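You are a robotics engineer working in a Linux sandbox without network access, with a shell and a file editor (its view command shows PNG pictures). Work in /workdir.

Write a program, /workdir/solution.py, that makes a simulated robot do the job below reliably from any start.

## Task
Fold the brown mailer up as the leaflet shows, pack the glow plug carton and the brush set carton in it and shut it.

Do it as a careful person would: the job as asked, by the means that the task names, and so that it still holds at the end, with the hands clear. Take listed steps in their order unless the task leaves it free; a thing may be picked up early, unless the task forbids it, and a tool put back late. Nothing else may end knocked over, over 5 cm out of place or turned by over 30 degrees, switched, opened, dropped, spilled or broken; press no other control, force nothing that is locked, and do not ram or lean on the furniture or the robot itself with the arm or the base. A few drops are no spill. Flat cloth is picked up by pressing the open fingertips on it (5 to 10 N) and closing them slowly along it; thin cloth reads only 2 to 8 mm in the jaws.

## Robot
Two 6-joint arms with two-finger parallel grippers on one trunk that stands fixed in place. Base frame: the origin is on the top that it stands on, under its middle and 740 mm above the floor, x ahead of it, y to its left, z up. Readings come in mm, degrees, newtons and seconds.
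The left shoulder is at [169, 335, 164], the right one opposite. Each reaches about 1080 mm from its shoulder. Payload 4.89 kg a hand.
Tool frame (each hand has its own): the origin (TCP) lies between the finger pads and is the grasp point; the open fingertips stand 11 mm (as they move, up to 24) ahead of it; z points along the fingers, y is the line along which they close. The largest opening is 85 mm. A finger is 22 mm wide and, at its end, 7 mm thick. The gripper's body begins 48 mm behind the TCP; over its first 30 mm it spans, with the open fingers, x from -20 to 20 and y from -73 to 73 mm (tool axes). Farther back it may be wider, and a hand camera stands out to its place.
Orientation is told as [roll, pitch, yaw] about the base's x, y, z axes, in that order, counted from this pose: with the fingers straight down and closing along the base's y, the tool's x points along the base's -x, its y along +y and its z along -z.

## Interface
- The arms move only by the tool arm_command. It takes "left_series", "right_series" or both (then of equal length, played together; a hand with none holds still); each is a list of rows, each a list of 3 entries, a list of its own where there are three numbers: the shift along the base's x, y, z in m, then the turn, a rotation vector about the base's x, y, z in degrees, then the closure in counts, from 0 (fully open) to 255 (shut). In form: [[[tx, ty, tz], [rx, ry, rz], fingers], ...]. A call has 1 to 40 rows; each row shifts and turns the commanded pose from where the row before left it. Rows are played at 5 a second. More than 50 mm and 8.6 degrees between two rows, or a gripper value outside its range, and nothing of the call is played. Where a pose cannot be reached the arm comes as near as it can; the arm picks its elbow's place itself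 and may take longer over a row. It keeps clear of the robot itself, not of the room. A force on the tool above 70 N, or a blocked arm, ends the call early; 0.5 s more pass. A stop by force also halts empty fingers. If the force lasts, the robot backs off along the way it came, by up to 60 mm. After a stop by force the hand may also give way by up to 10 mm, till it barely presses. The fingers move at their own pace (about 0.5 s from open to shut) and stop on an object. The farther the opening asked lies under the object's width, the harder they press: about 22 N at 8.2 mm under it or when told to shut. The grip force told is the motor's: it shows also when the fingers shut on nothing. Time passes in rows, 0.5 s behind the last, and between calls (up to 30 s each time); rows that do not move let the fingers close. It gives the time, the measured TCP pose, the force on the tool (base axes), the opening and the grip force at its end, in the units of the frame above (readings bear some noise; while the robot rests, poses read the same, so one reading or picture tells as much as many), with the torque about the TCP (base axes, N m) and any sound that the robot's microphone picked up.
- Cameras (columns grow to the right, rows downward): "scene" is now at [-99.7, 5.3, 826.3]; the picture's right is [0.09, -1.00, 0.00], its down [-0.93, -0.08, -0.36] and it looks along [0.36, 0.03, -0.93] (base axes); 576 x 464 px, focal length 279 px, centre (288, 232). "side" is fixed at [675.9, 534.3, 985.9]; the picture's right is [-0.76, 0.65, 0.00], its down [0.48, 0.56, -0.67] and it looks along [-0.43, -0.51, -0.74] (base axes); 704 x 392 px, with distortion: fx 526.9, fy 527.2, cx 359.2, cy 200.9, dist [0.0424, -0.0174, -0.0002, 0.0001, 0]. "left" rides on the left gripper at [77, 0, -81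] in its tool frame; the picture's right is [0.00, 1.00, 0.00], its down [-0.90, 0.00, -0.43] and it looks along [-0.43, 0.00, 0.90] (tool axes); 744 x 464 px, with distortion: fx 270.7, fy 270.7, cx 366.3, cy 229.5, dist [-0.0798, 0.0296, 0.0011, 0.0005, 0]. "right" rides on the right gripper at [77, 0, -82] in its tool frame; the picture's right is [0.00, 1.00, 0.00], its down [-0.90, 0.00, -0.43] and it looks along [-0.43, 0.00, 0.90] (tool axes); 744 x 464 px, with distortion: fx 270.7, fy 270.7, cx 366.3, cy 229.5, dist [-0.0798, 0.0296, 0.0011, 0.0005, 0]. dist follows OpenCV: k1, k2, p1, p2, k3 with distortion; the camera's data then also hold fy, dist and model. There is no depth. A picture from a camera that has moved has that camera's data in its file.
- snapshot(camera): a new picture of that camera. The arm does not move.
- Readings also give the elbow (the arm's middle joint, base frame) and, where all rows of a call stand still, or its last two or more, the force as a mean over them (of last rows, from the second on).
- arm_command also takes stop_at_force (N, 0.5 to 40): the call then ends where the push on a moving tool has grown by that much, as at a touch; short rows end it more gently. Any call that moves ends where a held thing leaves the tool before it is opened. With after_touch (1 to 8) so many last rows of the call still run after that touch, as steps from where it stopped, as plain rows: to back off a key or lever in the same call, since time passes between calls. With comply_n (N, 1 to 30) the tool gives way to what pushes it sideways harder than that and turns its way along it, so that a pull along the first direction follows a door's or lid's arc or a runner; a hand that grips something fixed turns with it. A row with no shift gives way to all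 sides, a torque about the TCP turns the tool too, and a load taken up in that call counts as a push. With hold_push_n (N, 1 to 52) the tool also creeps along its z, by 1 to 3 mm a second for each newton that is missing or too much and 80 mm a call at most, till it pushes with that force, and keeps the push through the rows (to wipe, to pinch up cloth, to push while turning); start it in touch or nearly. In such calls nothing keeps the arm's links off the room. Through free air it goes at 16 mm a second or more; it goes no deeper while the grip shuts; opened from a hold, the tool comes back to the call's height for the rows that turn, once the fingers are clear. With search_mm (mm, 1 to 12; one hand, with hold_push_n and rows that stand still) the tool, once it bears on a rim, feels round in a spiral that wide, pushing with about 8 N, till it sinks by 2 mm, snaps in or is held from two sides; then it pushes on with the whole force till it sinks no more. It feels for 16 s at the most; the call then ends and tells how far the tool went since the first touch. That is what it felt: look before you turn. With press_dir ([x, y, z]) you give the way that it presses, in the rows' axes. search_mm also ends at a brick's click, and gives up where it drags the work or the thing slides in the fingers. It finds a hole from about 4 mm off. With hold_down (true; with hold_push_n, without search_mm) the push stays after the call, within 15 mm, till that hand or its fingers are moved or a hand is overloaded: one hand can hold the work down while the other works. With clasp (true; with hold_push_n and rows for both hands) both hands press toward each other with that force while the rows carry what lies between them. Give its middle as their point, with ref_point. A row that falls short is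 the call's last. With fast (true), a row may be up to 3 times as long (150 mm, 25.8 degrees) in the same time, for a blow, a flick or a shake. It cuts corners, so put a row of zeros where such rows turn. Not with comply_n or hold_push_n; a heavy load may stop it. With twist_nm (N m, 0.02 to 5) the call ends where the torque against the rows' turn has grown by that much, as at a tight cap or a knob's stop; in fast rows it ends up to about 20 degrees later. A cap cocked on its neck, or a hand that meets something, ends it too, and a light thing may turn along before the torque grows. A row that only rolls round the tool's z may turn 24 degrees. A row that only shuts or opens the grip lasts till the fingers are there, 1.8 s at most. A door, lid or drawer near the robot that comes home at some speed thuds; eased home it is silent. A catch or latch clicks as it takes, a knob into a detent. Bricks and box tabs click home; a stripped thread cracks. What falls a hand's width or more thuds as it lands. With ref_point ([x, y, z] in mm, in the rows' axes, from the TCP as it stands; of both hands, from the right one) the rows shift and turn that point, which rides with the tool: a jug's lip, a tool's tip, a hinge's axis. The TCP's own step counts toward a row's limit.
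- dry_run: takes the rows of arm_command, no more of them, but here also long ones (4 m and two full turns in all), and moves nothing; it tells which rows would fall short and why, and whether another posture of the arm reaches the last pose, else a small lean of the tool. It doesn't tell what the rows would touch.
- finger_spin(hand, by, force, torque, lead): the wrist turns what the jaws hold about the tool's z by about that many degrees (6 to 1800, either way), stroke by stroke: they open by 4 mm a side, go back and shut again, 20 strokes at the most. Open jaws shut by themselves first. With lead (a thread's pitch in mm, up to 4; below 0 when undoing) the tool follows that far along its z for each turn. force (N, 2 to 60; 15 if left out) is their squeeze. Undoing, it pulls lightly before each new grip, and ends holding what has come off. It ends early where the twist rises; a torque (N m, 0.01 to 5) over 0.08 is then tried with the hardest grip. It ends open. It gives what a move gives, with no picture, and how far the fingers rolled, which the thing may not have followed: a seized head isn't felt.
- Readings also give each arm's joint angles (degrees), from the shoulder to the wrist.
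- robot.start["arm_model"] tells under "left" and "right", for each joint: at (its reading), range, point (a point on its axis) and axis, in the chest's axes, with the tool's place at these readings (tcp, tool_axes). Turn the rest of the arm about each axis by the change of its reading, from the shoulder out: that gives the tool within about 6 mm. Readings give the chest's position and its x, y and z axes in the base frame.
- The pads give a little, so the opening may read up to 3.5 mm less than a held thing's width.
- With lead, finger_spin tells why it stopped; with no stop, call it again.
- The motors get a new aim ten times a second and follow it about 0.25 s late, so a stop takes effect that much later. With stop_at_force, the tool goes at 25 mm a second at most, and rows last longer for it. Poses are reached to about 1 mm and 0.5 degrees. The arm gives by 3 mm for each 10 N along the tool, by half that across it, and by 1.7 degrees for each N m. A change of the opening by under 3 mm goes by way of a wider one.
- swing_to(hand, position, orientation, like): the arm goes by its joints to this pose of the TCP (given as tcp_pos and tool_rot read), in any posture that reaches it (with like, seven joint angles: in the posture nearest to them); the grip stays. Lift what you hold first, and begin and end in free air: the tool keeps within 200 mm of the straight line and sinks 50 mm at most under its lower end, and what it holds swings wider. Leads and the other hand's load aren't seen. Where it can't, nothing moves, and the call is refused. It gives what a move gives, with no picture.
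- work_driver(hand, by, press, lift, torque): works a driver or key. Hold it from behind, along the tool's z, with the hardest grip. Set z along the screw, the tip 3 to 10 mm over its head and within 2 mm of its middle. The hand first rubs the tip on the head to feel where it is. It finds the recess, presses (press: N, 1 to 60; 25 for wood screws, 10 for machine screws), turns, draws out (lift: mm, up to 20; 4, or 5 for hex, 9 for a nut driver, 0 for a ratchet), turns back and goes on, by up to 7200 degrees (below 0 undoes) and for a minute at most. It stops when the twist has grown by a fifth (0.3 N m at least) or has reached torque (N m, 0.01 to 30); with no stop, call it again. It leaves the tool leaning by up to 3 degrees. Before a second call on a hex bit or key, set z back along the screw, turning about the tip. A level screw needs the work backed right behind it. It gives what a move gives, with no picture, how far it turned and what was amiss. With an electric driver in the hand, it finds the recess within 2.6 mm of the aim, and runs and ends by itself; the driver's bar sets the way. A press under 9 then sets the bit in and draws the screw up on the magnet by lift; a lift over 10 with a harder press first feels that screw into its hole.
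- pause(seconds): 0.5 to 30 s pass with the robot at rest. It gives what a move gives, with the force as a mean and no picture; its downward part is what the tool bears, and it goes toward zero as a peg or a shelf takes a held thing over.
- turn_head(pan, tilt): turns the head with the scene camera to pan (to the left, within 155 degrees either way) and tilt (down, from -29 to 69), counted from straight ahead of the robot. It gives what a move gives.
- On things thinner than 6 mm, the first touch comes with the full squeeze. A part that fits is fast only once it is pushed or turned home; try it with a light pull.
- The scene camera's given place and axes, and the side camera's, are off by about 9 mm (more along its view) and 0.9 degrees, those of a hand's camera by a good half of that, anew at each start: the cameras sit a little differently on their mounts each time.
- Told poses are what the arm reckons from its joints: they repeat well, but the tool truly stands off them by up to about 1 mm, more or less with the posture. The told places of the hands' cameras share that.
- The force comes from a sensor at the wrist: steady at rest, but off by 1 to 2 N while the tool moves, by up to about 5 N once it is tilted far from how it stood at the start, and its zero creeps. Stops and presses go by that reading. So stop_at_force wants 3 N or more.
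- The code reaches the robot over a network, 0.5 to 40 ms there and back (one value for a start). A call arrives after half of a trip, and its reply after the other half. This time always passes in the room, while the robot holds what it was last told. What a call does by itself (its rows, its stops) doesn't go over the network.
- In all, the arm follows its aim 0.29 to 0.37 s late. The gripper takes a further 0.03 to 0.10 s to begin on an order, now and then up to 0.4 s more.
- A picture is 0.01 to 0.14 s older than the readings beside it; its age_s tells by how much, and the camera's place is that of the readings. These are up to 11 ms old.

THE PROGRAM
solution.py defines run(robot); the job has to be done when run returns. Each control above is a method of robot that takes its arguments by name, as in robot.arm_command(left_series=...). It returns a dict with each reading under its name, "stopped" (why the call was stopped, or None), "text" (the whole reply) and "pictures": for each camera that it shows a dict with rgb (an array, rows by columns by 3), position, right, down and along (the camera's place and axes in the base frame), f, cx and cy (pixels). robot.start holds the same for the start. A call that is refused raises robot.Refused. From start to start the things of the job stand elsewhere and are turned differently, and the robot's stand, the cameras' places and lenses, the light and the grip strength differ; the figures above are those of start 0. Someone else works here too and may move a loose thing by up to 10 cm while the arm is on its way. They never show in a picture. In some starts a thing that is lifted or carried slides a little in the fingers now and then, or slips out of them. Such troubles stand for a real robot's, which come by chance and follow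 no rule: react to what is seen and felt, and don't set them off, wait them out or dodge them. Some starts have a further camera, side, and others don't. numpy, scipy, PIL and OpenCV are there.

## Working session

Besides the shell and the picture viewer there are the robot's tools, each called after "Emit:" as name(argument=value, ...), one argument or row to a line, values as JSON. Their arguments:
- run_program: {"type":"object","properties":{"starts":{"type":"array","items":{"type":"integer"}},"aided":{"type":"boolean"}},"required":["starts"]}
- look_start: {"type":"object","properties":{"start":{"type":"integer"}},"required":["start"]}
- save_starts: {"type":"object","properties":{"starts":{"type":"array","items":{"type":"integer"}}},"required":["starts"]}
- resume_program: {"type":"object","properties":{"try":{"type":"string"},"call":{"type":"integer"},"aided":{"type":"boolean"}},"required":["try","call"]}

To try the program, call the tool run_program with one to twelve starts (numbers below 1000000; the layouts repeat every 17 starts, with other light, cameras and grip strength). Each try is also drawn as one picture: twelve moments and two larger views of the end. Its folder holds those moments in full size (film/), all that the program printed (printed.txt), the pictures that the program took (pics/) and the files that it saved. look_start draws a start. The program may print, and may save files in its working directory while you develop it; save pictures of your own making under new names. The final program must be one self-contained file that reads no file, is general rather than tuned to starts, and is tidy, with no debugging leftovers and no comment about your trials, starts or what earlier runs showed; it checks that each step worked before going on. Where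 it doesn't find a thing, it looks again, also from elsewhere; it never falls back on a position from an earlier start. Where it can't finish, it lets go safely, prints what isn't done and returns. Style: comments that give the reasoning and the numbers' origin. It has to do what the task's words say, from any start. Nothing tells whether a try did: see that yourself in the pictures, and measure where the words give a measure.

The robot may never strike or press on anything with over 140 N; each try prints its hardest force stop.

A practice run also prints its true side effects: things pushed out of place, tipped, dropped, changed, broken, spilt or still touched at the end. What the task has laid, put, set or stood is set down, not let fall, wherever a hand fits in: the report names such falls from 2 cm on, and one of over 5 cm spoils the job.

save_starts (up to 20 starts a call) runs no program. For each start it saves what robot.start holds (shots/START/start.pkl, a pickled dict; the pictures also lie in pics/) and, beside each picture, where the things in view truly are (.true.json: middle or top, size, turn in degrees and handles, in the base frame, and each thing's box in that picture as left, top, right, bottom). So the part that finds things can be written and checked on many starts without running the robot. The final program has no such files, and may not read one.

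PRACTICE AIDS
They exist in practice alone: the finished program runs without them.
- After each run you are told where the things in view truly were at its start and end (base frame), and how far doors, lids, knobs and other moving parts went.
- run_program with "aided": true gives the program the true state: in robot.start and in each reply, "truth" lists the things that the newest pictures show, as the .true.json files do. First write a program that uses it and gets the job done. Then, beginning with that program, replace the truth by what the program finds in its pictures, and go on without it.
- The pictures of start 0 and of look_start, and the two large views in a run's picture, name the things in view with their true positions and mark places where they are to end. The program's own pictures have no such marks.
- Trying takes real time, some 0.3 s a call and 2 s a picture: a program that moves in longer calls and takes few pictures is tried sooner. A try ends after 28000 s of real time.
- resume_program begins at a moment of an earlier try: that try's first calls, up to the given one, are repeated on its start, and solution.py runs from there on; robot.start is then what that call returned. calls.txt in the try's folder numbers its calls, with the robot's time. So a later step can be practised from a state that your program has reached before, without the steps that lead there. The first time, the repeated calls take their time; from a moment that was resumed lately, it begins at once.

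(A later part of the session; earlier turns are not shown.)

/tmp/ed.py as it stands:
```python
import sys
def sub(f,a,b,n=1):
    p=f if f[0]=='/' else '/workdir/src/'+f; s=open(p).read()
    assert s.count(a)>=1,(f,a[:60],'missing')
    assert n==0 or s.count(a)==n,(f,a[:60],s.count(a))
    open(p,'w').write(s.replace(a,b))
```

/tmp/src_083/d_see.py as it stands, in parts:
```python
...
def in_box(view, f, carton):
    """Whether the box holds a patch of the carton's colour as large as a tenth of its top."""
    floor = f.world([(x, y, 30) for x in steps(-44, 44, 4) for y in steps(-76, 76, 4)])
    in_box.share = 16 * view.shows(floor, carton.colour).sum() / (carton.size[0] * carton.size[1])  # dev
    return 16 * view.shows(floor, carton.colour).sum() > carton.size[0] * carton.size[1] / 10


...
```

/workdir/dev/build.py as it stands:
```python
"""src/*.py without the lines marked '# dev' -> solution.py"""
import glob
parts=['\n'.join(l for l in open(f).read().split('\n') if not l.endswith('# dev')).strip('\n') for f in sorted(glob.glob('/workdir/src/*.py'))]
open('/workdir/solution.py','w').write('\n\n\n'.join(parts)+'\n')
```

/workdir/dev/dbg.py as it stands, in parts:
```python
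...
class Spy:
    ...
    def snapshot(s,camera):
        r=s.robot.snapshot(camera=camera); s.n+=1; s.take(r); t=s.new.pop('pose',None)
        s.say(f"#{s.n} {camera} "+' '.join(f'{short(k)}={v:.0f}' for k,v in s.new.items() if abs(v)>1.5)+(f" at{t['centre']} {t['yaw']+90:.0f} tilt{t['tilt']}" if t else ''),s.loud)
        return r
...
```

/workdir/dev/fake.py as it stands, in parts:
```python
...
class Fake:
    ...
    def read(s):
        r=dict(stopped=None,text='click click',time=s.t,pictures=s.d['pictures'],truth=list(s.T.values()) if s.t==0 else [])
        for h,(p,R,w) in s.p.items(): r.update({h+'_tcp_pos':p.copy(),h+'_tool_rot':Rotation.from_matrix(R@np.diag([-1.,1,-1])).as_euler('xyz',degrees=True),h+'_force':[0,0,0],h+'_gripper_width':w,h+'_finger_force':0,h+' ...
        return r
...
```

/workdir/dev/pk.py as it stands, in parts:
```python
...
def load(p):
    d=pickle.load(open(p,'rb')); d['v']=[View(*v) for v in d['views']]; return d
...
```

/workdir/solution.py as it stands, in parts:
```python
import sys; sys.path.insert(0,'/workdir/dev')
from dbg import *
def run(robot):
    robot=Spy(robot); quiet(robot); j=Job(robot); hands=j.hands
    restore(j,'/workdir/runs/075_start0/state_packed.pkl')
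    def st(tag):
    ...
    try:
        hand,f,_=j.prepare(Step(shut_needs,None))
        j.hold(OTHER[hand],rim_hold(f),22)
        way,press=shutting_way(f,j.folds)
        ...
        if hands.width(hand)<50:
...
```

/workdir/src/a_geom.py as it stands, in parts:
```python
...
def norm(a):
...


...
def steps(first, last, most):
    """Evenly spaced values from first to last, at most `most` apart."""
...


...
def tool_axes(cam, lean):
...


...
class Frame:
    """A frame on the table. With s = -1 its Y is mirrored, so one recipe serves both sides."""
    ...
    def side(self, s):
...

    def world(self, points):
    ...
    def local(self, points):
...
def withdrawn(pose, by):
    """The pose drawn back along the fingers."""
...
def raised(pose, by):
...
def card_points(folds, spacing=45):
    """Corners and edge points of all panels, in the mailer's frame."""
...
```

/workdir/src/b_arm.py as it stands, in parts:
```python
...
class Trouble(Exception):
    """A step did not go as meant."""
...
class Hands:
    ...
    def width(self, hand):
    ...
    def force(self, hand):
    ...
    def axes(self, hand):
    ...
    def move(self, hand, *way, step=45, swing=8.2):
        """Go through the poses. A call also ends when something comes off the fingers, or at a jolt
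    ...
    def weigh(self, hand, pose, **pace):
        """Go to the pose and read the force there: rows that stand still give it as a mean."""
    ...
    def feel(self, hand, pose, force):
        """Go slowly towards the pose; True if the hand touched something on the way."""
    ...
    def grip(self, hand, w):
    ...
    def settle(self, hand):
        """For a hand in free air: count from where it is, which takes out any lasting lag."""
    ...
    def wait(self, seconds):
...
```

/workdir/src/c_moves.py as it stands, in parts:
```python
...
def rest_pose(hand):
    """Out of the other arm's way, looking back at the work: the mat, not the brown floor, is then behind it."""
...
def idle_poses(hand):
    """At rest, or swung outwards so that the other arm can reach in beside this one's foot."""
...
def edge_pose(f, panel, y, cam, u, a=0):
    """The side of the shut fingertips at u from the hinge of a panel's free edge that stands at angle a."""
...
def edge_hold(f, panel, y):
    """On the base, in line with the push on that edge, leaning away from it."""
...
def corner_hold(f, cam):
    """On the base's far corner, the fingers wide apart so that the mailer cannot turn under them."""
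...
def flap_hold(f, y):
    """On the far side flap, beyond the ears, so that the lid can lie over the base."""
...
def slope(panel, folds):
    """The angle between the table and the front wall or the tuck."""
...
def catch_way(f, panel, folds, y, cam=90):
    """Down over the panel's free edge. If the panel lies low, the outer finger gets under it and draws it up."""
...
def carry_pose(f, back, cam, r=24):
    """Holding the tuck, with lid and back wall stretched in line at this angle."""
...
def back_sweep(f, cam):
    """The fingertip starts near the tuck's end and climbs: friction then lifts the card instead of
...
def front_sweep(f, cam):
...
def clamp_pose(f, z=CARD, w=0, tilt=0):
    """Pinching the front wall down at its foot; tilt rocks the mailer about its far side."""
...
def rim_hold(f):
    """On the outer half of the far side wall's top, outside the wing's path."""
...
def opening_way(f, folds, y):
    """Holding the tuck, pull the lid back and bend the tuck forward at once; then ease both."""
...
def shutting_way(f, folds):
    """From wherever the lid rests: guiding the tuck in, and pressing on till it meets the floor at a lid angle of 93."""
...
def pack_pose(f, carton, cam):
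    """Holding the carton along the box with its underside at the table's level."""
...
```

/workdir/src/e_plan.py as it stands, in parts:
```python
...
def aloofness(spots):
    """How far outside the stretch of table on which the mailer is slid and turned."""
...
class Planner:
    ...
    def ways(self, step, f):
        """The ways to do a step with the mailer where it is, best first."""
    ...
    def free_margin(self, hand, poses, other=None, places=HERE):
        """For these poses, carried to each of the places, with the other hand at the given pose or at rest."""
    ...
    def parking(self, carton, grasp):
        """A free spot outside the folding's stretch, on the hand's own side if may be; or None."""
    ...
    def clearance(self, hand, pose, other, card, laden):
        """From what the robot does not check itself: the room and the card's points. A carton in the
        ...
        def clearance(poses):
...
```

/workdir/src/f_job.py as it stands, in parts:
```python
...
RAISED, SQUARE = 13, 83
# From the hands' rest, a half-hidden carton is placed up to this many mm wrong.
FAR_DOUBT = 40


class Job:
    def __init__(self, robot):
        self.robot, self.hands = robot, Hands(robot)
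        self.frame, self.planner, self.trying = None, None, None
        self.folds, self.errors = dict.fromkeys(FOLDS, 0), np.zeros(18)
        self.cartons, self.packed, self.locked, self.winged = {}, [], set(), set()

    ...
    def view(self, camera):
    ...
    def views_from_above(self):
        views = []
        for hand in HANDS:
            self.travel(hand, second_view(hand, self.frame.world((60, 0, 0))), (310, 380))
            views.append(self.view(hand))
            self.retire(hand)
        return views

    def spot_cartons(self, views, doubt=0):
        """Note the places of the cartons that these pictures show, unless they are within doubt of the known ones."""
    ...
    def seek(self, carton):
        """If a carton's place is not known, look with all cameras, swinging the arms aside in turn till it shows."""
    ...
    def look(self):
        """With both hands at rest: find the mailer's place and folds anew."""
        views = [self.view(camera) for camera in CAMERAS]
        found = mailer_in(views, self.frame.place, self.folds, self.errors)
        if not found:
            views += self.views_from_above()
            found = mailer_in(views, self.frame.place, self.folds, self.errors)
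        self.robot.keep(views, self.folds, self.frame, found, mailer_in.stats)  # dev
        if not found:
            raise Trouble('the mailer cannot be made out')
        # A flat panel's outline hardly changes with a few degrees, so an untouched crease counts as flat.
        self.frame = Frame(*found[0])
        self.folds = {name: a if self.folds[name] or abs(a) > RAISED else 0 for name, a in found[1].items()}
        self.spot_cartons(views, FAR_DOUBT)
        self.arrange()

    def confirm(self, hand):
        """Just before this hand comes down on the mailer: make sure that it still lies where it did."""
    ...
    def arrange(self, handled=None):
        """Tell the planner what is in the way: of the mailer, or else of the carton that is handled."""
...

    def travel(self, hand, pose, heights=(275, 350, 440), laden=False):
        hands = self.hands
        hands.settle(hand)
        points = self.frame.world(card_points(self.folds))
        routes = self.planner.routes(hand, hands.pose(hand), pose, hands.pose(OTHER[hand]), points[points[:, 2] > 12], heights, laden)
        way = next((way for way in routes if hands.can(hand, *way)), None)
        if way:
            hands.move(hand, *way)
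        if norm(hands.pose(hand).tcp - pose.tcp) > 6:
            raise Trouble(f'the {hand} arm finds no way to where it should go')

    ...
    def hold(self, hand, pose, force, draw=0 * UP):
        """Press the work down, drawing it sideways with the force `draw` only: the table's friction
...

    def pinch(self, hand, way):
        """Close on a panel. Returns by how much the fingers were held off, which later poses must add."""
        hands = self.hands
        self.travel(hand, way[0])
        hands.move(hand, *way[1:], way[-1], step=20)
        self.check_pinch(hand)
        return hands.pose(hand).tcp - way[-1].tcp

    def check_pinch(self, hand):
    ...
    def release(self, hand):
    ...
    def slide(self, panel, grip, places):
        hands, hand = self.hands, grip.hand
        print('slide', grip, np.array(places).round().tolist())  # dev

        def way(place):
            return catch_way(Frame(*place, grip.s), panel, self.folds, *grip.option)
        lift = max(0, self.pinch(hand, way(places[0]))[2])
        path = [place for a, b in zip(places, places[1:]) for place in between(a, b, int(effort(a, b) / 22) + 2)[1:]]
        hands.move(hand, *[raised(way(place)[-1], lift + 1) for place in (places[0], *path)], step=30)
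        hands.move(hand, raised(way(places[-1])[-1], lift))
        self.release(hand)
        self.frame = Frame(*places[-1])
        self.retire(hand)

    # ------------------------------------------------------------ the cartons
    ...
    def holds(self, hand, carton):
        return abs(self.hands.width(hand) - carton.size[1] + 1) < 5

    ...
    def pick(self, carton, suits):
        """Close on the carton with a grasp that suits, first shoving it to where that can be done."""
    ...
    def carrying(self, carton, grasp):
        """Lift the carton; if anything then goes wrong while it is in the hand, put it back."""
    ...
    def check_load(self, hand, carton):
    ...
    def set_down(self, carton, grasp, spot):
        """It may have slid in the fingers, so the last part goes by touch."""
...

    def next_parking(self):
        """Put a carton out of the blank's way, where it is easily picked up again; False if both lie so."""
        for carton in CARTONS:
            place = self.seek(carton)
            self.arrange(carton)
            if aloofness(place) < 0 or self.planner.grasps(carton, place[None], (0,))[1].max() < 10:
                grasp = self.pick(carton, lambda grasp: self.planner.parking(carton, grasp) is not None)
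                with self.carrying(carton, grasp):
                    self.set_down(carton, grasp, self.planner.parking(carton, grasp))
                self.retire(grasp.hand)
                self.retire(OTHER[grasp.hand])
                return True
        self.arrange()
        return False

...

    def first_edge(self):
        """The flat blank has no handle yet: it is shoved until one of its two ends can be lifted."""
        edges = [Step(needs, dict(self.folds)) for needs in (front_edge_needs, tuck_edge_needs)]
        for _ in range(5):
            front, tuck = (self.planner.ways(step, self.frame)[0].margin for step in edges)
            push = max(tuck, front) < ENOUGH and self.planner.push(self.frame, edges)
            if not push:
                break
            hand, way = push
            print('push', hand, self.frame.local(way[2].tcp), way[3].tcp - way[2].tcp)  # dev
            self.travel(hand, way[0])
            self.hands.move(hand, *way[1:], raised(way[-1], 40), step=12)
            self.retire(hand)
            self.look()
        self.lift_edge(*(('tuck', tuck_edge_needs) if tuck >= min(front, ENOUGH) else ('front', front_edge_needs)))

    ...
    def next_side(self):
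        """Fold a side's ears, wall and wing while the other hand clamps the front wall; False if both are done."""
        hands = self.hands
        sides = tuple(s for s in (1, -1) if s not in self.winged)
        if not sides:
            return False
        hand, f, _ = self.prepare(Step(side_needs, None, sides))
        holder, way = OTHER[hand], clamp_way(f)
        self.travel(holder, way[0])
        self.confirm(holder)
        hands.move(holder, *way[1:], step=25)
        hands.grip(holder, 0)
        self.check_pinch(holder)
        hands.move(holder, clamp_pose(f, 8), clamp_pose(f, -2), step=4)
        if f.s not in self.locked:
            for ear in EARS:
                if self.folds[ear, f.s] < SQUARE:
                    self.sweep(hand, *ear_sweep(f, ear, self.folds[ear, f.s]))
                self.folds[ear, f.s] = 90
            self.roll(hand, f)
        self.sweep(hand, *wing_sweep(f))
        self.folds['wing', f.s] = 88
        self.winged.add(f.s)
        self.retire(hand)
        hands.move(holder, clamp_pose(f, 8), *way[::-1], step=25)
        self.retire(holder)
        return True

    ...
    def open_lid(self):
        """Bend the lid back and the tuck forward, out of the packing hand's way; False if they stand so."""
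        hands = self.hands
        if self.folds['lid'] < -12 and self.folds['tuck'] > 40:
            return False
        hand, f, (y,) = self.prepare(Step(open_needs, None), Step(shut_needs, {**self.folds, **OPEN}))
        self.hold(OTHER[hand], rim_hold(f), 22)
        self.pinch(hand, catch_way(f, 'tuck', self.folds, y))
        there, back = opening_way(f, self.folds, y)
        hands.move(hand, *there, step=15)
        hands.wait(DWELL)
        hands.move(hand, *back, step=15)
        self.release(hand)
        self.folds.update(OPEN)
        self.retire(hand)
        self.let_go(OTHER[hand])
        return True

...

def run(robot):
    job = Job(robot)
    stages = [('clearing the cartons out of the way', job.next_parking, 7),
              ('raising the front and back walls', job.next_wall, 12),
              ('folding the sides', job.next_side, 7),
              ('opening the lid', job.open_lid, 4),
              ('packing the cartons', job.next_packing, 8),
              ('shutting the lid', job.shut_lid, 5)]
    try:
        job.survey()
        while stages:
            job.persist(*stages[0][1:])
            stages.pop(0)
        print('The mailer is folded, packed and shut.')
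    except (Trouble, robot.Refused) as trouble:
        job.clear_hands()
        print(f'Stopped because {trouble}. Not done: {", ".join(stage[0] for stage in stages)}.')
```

```bash
cd /workdir; python3 - <<'E'
import sys; sys.path.insert(0,'/tmp')
from ed import sub
J='f_job.py'
s=open('src/f_job.py').read()
a=s.index('    def travel(self'); b=s.index('    def pinch(self')
s=s[:a]+'''    def route(self, hand, pose, heights=HEIGHTS, laden=False):
        """Take the best route that the robot's own check passes; whether the hand got there."""
        hands = self.hands
        hands.settle(hand)
        points = self.frame.world(card_points(self.folds, 18))
        routes = self.planner.routes(hand, hands.pose(hand), pose, hands.pose(OTHER[hand]), points[points[:, 2] > 12], heights, laden)
        way = next((way for way in routes if hands.can(hand, *way)), None)
        if way:
            hands.move(hand, *way)
        return norm(hands.pose(hand).tcp - pose.tcp) < 6

    def travel(self, hand, pose, heights=HEIGHTS, laden=False):
        """If the other arm bars all routes and holds nothing, it is swung aside."""
        other = OTHER[hand]
        for aside in [None] + idle_poses(other)[2:] * (other != self.holder):
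            if (aside is None or self.route(other, aside)) and self.route(hand, pose, heights, laden):
                return
        raise Trouble(f'the {hand} arm finds no way to where it should go')

    def retire(self, hand, pose=None):
        pose = pose or rest_pose(hand)
        if norm(self.hands.pose(hand).tcp - pose.tcp) > 10:
            self.travel(hand, pose)

    def retire_both(self):
        """The hand that is nearer the other's side goes first."""
        for hand in 2 * sorted(HANDS, key=lambda hand: SIGN[hand] * self.hands.pose(hand).tcp[1]):
            with contextlib.suppress(Trouble):
                self.retire(hand)

    @contextlib.contextmanager
    def holding(self, hand, pose, force, draw=0 * UP):
        """Press the work down, drawing it sideways with the force `draw` only: the table's friction
        is a third of the load. The arm gives 1 mm for 3 N, so it goes on pressing while the other works."""
        hands = self.hands
        self.travel(hand, withdrawn(pose, 100))
        self.confirm(hand)
        free = hands.weigh(hand, withdrawn(pose, 15))
        hands.move(hand, *[raised(pose, z) for z in steps(4, -2, 1.5)])
        for share in (0.5, 0.8, 1, 1):
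            surplus = hands.force(hand) - free - share * (force * UP - draw)
            hands.weigh(hand, hands.aim[hand]._replace(tcp=hands.aim[hand].tcp + np.clip(surplus / (4, 4, 3.2), -4, 4)), step=1.5)
        if (hands.force(hand) - free)[2] < force / 2:
            raise Trouble('the holding hand met nothing')
        self.holder = hand
        yield
        self.retire(OTHER[hand])
        self.holder = None
        hands.move(hand, withdrawn(hands.pose(hand), 100))

    def clear_hands(self):
        """After a mishap: put down what is still held, open the fingers and draw them back from the work."""
        hands, self.holder = self.hands, None
        for hand in sorted(HANDS, key=lambda hand: abs(hands.force(hand)[2])):
            hands.settle(hand)
            if any(self.holds(hand, carton) for carton in CARTONS):
                hands.feel(hand, raised(hands.aim[hand], 25 - hands.aim[hand].tcp[2]), 8)
            pose = hands.pose(hand)
            if pose.tcp[2] < 240:
                pose = pose._replace(w=np.clip(hands.width(hand) + 12, 30, 85) if hands.width(hand) > 1 else 0)
                by = next((by for by in (90, 60, 30) if hands.can(hand, withdrawn(pose, by + 20))), 15)
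                with contextlib.suppress(Trouble):
                    hands.move(hand, pose, withdrawn(pose, by), step=20)
        self.retire_both()

    def prepare(self, step, then=None):
        """Slide the mailer to a fit place for the step, if need be. Returns the way to do it."""
        for enough in (ENOUGH, 4, 1, -3):
            step = step._replace(folds=dict(self.folds))
            way = self.planner.ways(step, self.frame)[0]
            if way.margin >= enough:
                break
            panel, handle = ('front', front_handle_needs) if self.folds['front'] > RAISED else ('tuck', tuck_handle_needs)
            slide = slope(panel, self.folds) > RAISED and self.planner.slide(handle, step, then, self.frame)
            if not slide:
                break
            self.trying = (handle, *slide[0][1:])
            self.slide(panel, *slide)
            self.look()
        print(step.needs.__name__, way, self.frame.place)  # dev
        self.trying = (step.needs, *way[1:])
        if way.margin < -3:
            raise Trouble('no place was found where the arms can do the next step')
        return way.hand, self.frame.side(way.s), way.option

'''+s[b:]
open('src/f_job.py','w').write(s)
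sub(J,"FAR_DOUBT = 40\n","FAR_DOUBT = 40\n# The TCP's heights for crossing over the work; the open lid's tuck reaches up to 210.\nHEIGHTS = 275, 350, 440\n")
sub(J,"self.frame, self.planner, self.trying = None, None, None","self.frame = self.planner = self.trying = self.holder = None")
sub(J,'''        for hand in HANDS:
            self.retire(hand)
        if carton not in self.cartons:''','''        self.retire_both()
        if carton not in self.cartons:''')
sub(J,'''        """With both hands at rest: find the mailer's place and folds anew."""
''','''        """Bring both hands to rest and find the mailer's place and folds anew."""
        self.retire_both()
''')
sub(J,'''        self.travel(hand, way[0])
        hands.move(hand, *way[1:], way[-1], step=20)
''','''        self.travel(hand, way[0])
        if not self.holder:
            self.confirm(hand)
        hands.move(hand, *way[1:], way[-1], step=20)
''')
sub(J,'''        self.frame = Frame(*places[-1])
        self.retire(hand)
''','''        self.frame = Frame(*places[-1])
''')
sub(J,'''        return abs(self.hands.width(hand) - carton.size[1] + 1) < 5''','''        return self.hands.opening[hand] == 0 and abs(self.hands.width(hand) - carton.size[1] + 1) < 5''')
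s=open('src/f_job.py').read()
a=s.index('    def next_parking(self'); b=s.index('    def first_edge(self')
s=s[:a]+'''    def handy(self, carton, suits=lambda grasp: True):
        """Whether upright fingers can pick the carton up, with a grasp that suits."""
        place = self.seek(carton)
        self.arrange(carton)
        grasps, worth = self.planner.grasps(carton, place[None], (0,))
        return any(value >= 10 and suits(grasp) for grasp, value in zip(grasps, worth[:, 0]))

    def park(self, carton):
        """Put a carton out of the mailer's way, where it is easily picked up again."""
        grasp = self.pick(carton, lambda grasp: self.planner.parking(carton, grasp) is not None)
        with self.carrying(carton, grasp):
            self.set_down(carton, grasp, self.planner.parking(carton, grasp))

    def next_parking(self):
        """Park a carton that needs it; False if neither does."""
        for carton in CARTONS:
            if aloofness(self.seek(carton)) < 0 or not self.handy(carton):
                self.park(carton)
                return True
        self.arrange()
        return False

    # ------------------------------------------------------------ the walls

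    def lift_edge(self, panel, needs, then=None, top=80):
        """Press a fingertip's side against the card's edge and take it up by friction."""
        hands, length = self.hands, EDGE[panel]
        hand, f, (y, cam) = self.prepare(Step(needs, None), then)
        first = max(0, slope(panel, self.folds) - 2)

        def at(u, a=first):
            return edge_pose(f, panel, y, cam, u, a)
        outward = at(1).tcp - at(0).tcp
        with self.holding(OTHER[hand], edge_hold(f, panel, y), 35, 5.5 * outward * vec(1, 1, 0)):
            self.travel(hand, raised(at(length + 8), 100))
            free = hands.weigh(hand, raised(at(length + 8), 12))
            hands.move(hand, raised(at(length + 8), 3), step=5)
            if (hands.weigh(hand, at(length + 8), step=1.5) - free)[2] > 4:
                raise Trouble(f'the fingers came down on the {panel} instead of beside it')
            u = length - 1.5
            for _ in range(7):
                push = (hands.weigh(hand, at(u), step=5) - free) @ outward
                if push > 10:
                    break
                u -= min((12.5 - push) / 2.8, 3)
            else:
                raise Trouble(f'the edge of the {panel} was not felt')
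            u += (push - 13) / 2.8
            hands.move(hand, *[at(u - 1.5 * a / top, 0.96 * a) for a in (3, 7, 12, 18, *steps(25, top, 7.5)) if a > first])
            hands.wait(2)
            hands.move(hand, at(length + 8, top - 12), at(length + 20, 48), raised(at(length + 20, 48), 40), step=20)
            self.folds[panel] = 38

    def sweep(self, hand, there, back):
        self.travel(hand, there[0])
        self.hands.move(hand, there[1])
        self.hands.move(hand, *there[2:], step=25)
        self.hands.wait(DWELL)
        self.robot.snapshot(camera='scene')  # dev
        self.hands.move(hand, *back, step=30)

    def square_front(self, then):
        hand, f, (holding_cam, cam) = self.prepare(Step(front_needs, None), then)
        with self.holding(OTHER[hand], corner_hold(f, holding_cam), 32):
            self.sweep(hand, *front_sweep(f, cam))
            self.folds.update({'front': STANDING['front'], ('front ear', 1): -32, ('front ear', -1): -32})

    def square_back(self):
        """The tuck is the handle by which lid and back wall are drawn up, till a finger can get behind them."""
        hands = self.hands
        hand, f, (y, cam) = self.prepare(Step(back_needs, None), Step(side_needs, STANDING))
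        with self.holding(OTHER[hand], flap_hold(f, y), 32):
            if self.folds['back'] < 48:
                way = catch_way(f, 'tuck', self.folds, 0, cam)
                r = 24 + 1.5 - self.pinch(hand, way) @ tool_axes(way[-1].cam, way[-1].lean)[:, 2]
                first = self.folds['back'] + 0.6 * self.folds['lid']
                hands.move(hand, *[carry_pose(f, a, cam, r) for a in steps(first, 115, 7.5)])
                hands.wait(3)
                hands.move(hand, *[carry_pose(f, a, cam, r) for a in steps(107, 64, 9)])
                self.release(hand)
                self.folds.update(back=57, lid=0, tuck=STANDING['tuck'])
            self.sweep(hand, *back_sweep(f, cam))
            self.folds.update({'back': STANDING['back'], ('back ear', 1): -34, ('back ear', -1): -34})

'''+s[b:]
open('src/f_job.py','w').write(s)
sub(J,'''            self.travel(hand, way[0])
            self.hands.move(hand, *way[1:], raised(way[-1], 40), step=12)
            self.retire(hand)
''','''            self.travel(hand, way[0])
            self.confirm(hand)
            self.hands.move(hand, *way[1:], raised(way[-1], 40), step=12)
''')
sub(J,'''        self.check_pinch(holder)
        hands.move(holder, clamp_pose(f, 8), clamp_pose(f, -2), step=4)
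''','''        self.check_pinch(holder)
        self.holder = holder
        hands.move(holder, clamp_pose(f, 8), clamp_pose(f, -2), step=4)
''')
sub(J,'''        self.retire(hand)
        hands.move(holder, clamp_pose(f, 8), *way[::-1], step=25)
        self.retire(holder)
''','''        self.retire(hand)
        self.holder = None
        hands.move(holder, clamp_pose(f, 8), *way[::-1], step=25)
''')
s=open('src/f_job.py').read()
a=s.index("        self.hold(OTHER[hand], rim_hold(f), 22)\n        self.pinch"); b=s.index('def run(robot)')
s=s[:a]+'''        with self.holding(OTHER[hand], rim_hold(f), 22):
            self.pinch(hand, catch_way(f, 'tuck', self.folds, y))
            there, back = opening_way(f, self.folds, y)
            hands.move(hand, *there, step=15)
            hands.wait(DWELL)
            hands.move(hand, *back, step=15)
            self.release(hand)
            self.folds.update(OPEN)
        return True

    def next_packing(self):
        """Lay a carton in the box, the larger one first; False if both are in."""
        hands, f = self.hands, self.frame
        carton = next((carton for carton in CARTONS if carton not in self.packed), None)
        if not carton:
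            return False
        if (abs(f.local(self.seek(carton))[:2]) < (45, 75)).all():
            self.packed.append(carton)
            del self.cartons[carton]
            return True

        def best_pose(grasp):
            poses = [pack_pose(f, carton, cam) for cam in (90, -90)]
            margins = [self.planner.free_margin(grasp.hand, [pose, raised(pose, 95)], grasp.idle)[0] for pose in poses]
            return poses[np.argmax(margins)] if max(margins) > 0 else None
        if not self.handy(carton, best_pose):
            self.park(carton)
            return True
        grasp = self.pick(carton, lambda grasp: grasp.lean == 0 and best_pose(grasp))
        hand, pose = grasp.hand, best_pose(grasp)
        over, loose = raised(pose, 90), carton.size[1] + 7
        with self.carrying(carton, grasp):
            self.travel(hand, over._replace(tcp=over.tcp - 45 * f.axes[:, 0]), (over.tcp[2], 275), laden=True)
            self.check_load(hand, carton)
            self.confirm(hand)
            hands.move(hand, over, raised(pose, 45), step=20)
            # Down till the carton lies on something or the knuckles meet the walls, 12 mm short of the floor.
            hands.feel(hand, raised(pose, CARD), 5)
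            self.check_load(hand, carton)
        hands.grip(hand, loose)
        hands.move(hand, over._replace(w=loose), step=20)
        if not in_box(self.view(hand), f, carton):
            raise Trouble(f'the {carton.name} is not seen in the box')
        print('in box', in_box.share)  # dev
        self.packed.append(carton)
        return True

    def shut_lid(self):
        """Guide the tuck in behind the front wall and press the lid home; False if it stays shut."""
        hands = self.hands
        if self.folds['lid'] + self.folds['back'] >= 173:
            return False
        hand, f, _ = self.prepare(Step(shut_needs, None))
        guiding, pressing = shutting_way(f, self.folds)
        with self.holding(OTHER[hand], rim_hold(f), 22):
            self.travel(hand, guiding[0])
            hands.move(hand, *guiding[1:], step=10)
            if hands.width(hand) > guiding[-1].w + 12:
                self.folds.update(lid=30, tuck=65)
                raise Trouble('the tuck got stuck between the fingers')
            hands.move(hand, *pressing, step=10)
            hands.wait(DWELL)
            hands.move(hand, raised(pressing[-1], 45), step=8)
            self.folds.update(back=90, lid=90, tuck=90)
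        return True


'''+s[b:]
open('src/f_job.py','w').write(s)
E
grep -n "resting\|let_go\|self.hold(" src/*.py dev/dbg.py; python3 -m pyflakes --version; python3 dev/build.py; python3 -c "import solution"; cat dev/chain.py | head -60; cat dev/pk.py | head -40; nproc
```

```text
import sys; sys.path.insert(0,'/workdir/dev')
from off import *
LID={'back':42,'tuck':35}
def chain(n,dx=None):
    r,f,T,v=room_of(n); P=Planner(r); folds={}; t0=time.time(); out=[f'{n}:']
    if dx is not None: f=Frame(*(f.place+dx))
    def prep(needs,handle,sides=(1,-1)):
        nonlocal f
        for i in range(3):
            w=P.ways(needs,folds,f,sides)[0]
            if w.margin>=ENOUGH: break
            m=P.slide(handle,needs,folds,f,sides)
            if not m: break
            g,pl=m; f=Frame(*pl[-1]); b=min(P.margins(handle,folds,*g[1:],between(a,c,20)).min() for a,c in zip(pl,pl[1:]))
            out.append(f'>{g.hand[0]}{len(pl)-1}({b:.0f})'+str(f.place.round().astype(int)).replace('  ',' '))
        w=P.ways(needs,folds,f,sides)[0]; out.append(f'{needs.__name__[:-6]}{w.s:+d}{w.hand[0]}={w.margin:.0f}'+('!!!' if w.margin<3 else '')); return w
    for i in range(4):
        a,b=P.ways(front_edge_needs,{},f)[0],P.ways(tuck_edge_needs,{},f)[0]
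        if max(a.margin,b.margin)>=ENOUGH: break
        h,way=P.push(f,(front_edge_needs,tuck_edge_needs)); sp=f.local(way[2].tcp); f=Frame(*shoved(f,sp*vec(1,1,0),way[3].tcp-way[2].tcp)); out.append(f'push {h[0]} {sp[:2].round()} {f.place.round()}')
    if b.margin>=ENOUGH:
        prep(tuck_edge_needs,None); folds.update(LID); prep(front_edge_needs,tuck_grip_needs); folds['front']=45
    else:
        prep(front_edge_needs,None); folds['front']=45; prep(tuck_edge_needs,front_grip_needs); folds.update(LID)
    prep(back_needs,front_grip_needs); folds['back']=88
    prep(front_needs,front_grip_needs); folds['front']=88
    sides=[1,-1]
    while sides:
        w=prep(side_needs,front_grip_needs,sides); sides.remove(w.s); folds.update({(k,w.s):90 for k in EARS+FLAP+('wing',)})
    prep(shut_needs,front_grip_needs)
    print(' '.join(out),f'{time.time()-t0:.0f}s',flush=True)
if __name__=='__main__':
    for n in (list(map(int,sys.argv[1:])) or ORDER): chain(n)
import sys; sys.path.insert(0,'/workdir/dev')
from dbg import *
import pickle
from PIL import Image
def load(p):
    d=pickle.load(open(p,'rb')); d['v']=[View(*v) for v in d['views']]; return d
def sheet(ims,cols,out='/workdir/pics/t.png'):
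    H=max(i.shape[0] for i in ims); W=max(i.shape[1] for i in ims)
    ims=[np.pad(i,((0,H-i.shape[0]),(0,W-i.shape[1]),(0,0))) for i in ims]
    while len(ims)%cols: ims.append(ims[0]*0)
    Image.fromarray(np.vstack([np.hstack(ims[i:i+cols]) for i in range(0,len(ims),cols)])).save(out)
import dbg
def overlay(v,state,scale=1,crop=None):
    m=rim_marks(state[:3],dict(zip(FOLDS,state[3:])))
    im=cv2.resize(v.rgb,None,fx=scale,fy=scale,interpolation=cv2.INTER_CUBIC)
    px=v.project(m)[0]
    for p in px[1]: cv2.circle(im,tuple(((p+.5)*scale).astype(int).tolist()),0,(0,0,255),-1)
    face,idx,n,out=edges(v,m,3)
    st=px[face,idx]; miss=out-dot(st,n)
    for p,k,e in zip(st,n,miss): cv2.circle(im,tuple(((p+e*k+.5)*scale).astype(int).tolist()),1,(0,255,0) if abs(e)<1 else (255,0,0),-1)
    c=v.project(m[0].mean(0))[0]*scale
    if crop:
        x0=int(np.clip(c[0]-crop[0]/2,0,im.shape[1]-crop[0])); y0=int(np.clip(c[1]-crop[1]/2,0,im.shape[0]-crop[1])); im=im[y0:y0+crop[1],x0:x0+crop[0]]
    return im
CAL=np.concatenate([[20,20,10],np.zeros(16),[5,5,12,.5,.5,.5],[3,3,8,.3,.3,.3]*2])
def coarse(V,room):
    card=np.any([v.under(v.evidence['card'],PLAN)>.5 for v in V],0)&(room.inside>0)
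    mid=PLAN[blobs(ndimage.binary_opening(card,iterations=2),0)[0]].mean(0)
    return mailer_near(V,mid,{},170,180)
2
python3.13: No module named pyflakes
```

```bash
cd /workdir; ls runs | cut -d_ -f1 | uniq -c | awk '$1>2' | tr '\n' ';'; echo; for r in $(ls runs | cut -d_ -f1 | uniq -c | awk '$1>4{print $2}'); do for d in runs/${r}_*; do echo $d $(ls --time-style=+%T -l $d/solution.py $d/calls.txt | awk '{print $6}'); done; done | head -40
cat > /tmp/t.py <<'E'
import sys; sys.path.insert(0,'/workdir/dev')
from dbg import *
import gzip,pickle
d=pickle.load(gzip.open('/workdir/runs/079_start12/state_211.pkl','rb'))
P=d['planner']; P.room.arranged=None; P.room.arrange([]); f=d['frame']; folds=d['folds']
pts=f.world(card_points(folds,18)); card=pts[pts[:,2]>12]
g=Frame(234,54,70,-1); start=withdrawn(catch_way(g,'front',folds,-26)[-1]._replace(w=30),70)
t=time.time()
for w in P.routes('left',start,rest_pose('left'),rest_pose('right'),card,HEIGHTS,False): print(round(time.time()-t,1),[p.tcp.round().tolist() for p in w])
print(P.clearance('left',start,rest_pose('right'),card[:0],True))
E
python3 /tmp/t.py
```

```text
      6 034;      4 058;      4 063;      4 064;      4 065;      4 068;      4 070;     12 071;      4 073;      4 074;      4 079;
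runs/034_start0 00:00:00 16:21:36
runs/034_start1 00:00:00 16:21:35
runs/034_start2 00:00:00 16:21:56
runs/034_start3 00:00:00 16:21:35
runs/034_start4 00:00:00 16:21:36
runs/034_start5 00:00:00 16:21:58
runs/071_start0 00:00:00 21:35:52
runs/071_start1 00:00:00 21:35:51
runs/071_start10 00:00:00 21:36:18
runs/071_start11 00:00:00 21:35:28
runs/071_start13 00:00:00 21:35:28
runs/071_start2 00:00:00 21:36:19
runs/071_start3 00:00:00 21:35:28
runs/071_start5 00:00:00 21:35:28
runs/071_start6 00:00:00 21:35:52
runs/071_start7 00:00:00 21:36:17
runs/071_start8 00:00:00 21:36:19
runs/071_start9 00:00:00 21:35:50
0.0 [[172.0, -40.0, 275.0], [410.0, 320.0, 335.0], [410.0, 320.0, 335.0]]
0.0 [[172.0, -40.0, 315.0], [410.0, 320.0, 350.0], [410.0, 320.0, 335.0]]
0.1 [[172.0, -40.0, 291.0], [410.0, 320.0, 440.0], [410.0, 320.0, 335.0]]
0.1 [[172.0, -40.0, 275.0], [330.0, 0.0, 275.0], [410.0, 320.0, 335.0], [410.0, 320.0, 335.0]]
0.1 [[172.0, -40.0, 315.0], [330.0, 0.0, 350.0], [410.0, 320.0, 350.0], [410.0, 320.0, 335.0]]
0.1 [[172.0, -40.0, 291.0], [330.0, 0.0, 440.0], [410.0, 320.0, 440.0], [410.0, 320.0, 335.0]]
0.1 [[172.0, -40.0, 275.0], [400.0, 280.0, 275.0], [410.0, 320.0, 335.0], [410.0, 320.0, 335.0]]
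0.2 [[172.0, -40.0, 315.0], [400.0, 280.0, 350.0], [410.0, 320.0, 350.0], [410.0, 320.0, 335.0]]
0.2 [[172.0, -40.0, 291.0], [400.0, 280.0, 440.0], [410.0, 320.0, 440.0], [410.0, 320.0, 335.0]]
0.2 [[172.0, -40.0, 275.0], [220.0, 0.0, 275.0], [410.0, 320.0, 335.0], [410.0, 320.0, 335.0]]
0.2 [[172.0, -40.0, 315.0], [220.0, 0.0, 350.0], [410.0, 320.0, 350.0], [410.0, 320.0, 335.0]]
0.3 [[172.0, -40.0, 291.0], [220.0, 0.0, 440.0], [410.0, 320.0, 440.0], [410.0, 320.0, 335.0]]
0.3 [[172.0, -40.0, 275.0], [480.0, 0.0, 275.0], [410.0, 320.0, 335.0], [410.0, 320.0, 335.0]]
0.3 [[172.0, -40.0, 315.0], [480.0, 0.0, 350.0], [410.0, 320.0, 350.0], [410.0, 320.0, 335.0]]
0.3 [[172.0, -40.0, 200.0], [410.0, 320.0, 335.0], [410.0, 320.0, 335.0]]
0.3 [[172.0, -40.0, 130.0], [410.0, 320.0, 335.0], [410.0, 320.0, 335.0]]
0.4 [[172.0, -40.0, 200.0], [330.0, 0.0, 200.0], [410.0, 320.0, 335.0], [410.0, 320.0, 335.0]]
0.4 [[172.0, -40.0, 130.0], [330.0, 0.0, 130.0], [410.0, 320.0, 335.0], [410.0, 320.0, 335.0]]
0.4 [[172.0, -40.0, 200.0], [400.0, 280.0, 200.0], [410.0, 320.0, 335.0], [410.0, 320.0, 335.0]]
0.4 [[172.0, -40.0, 130.0], [400.0, 280.0, 130.0], [410.0, 320.0, 335.0], [410.0, 320.0, 335.0]]
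0.4 [[172.0, -40.0, 200.0], [220.0, 0.0, 200.0], [410.0, 320.0, 335.0], [410.0, 320.0, 335.0]]
0.5 [[172.0, -40.0, 130.0], [220.0, 0.0, 130.0], [410.0, 320.0, 335.0], [410.0, 320.0, 335.0]]
0.5 [[172.0, -40.0, 200.0], [480.0, 0.0, 200.0], [410.0, 320.0, 335.0], [410.0, 320.0, 335.0]]
0.5 [[172.0, -40.0, 130.0], [480.0, 0.0, 130.0], [410.0, 320.0, 335.0], [410.0, 320.0, 335.0]]
0.5 [[172.0, -40.0, 291.0], [480.0, 0.0, 440.0], [410.0, 320.0, 440.0], [410.0, 320.0, 335.0]]
57.92986025750076
```

```bash
cd /workdir && ls && wc -l src/*.py && python3 dev/build.py && cat dev/full.py
```

```text
dev
pics
runs
shots
solution.py
src
start0
  181 src/a_geom.py
  188 src/b_arm.py
  314 src/c_moves.py
  324 src/d_see.py
  297 src/e_plan.py
  600 src/f_job.py
 1904 total
import sys; sys.path.insert(0,'/workdir/dev')
import dbg
def run(robot): dbg.dev_run(robot)
```

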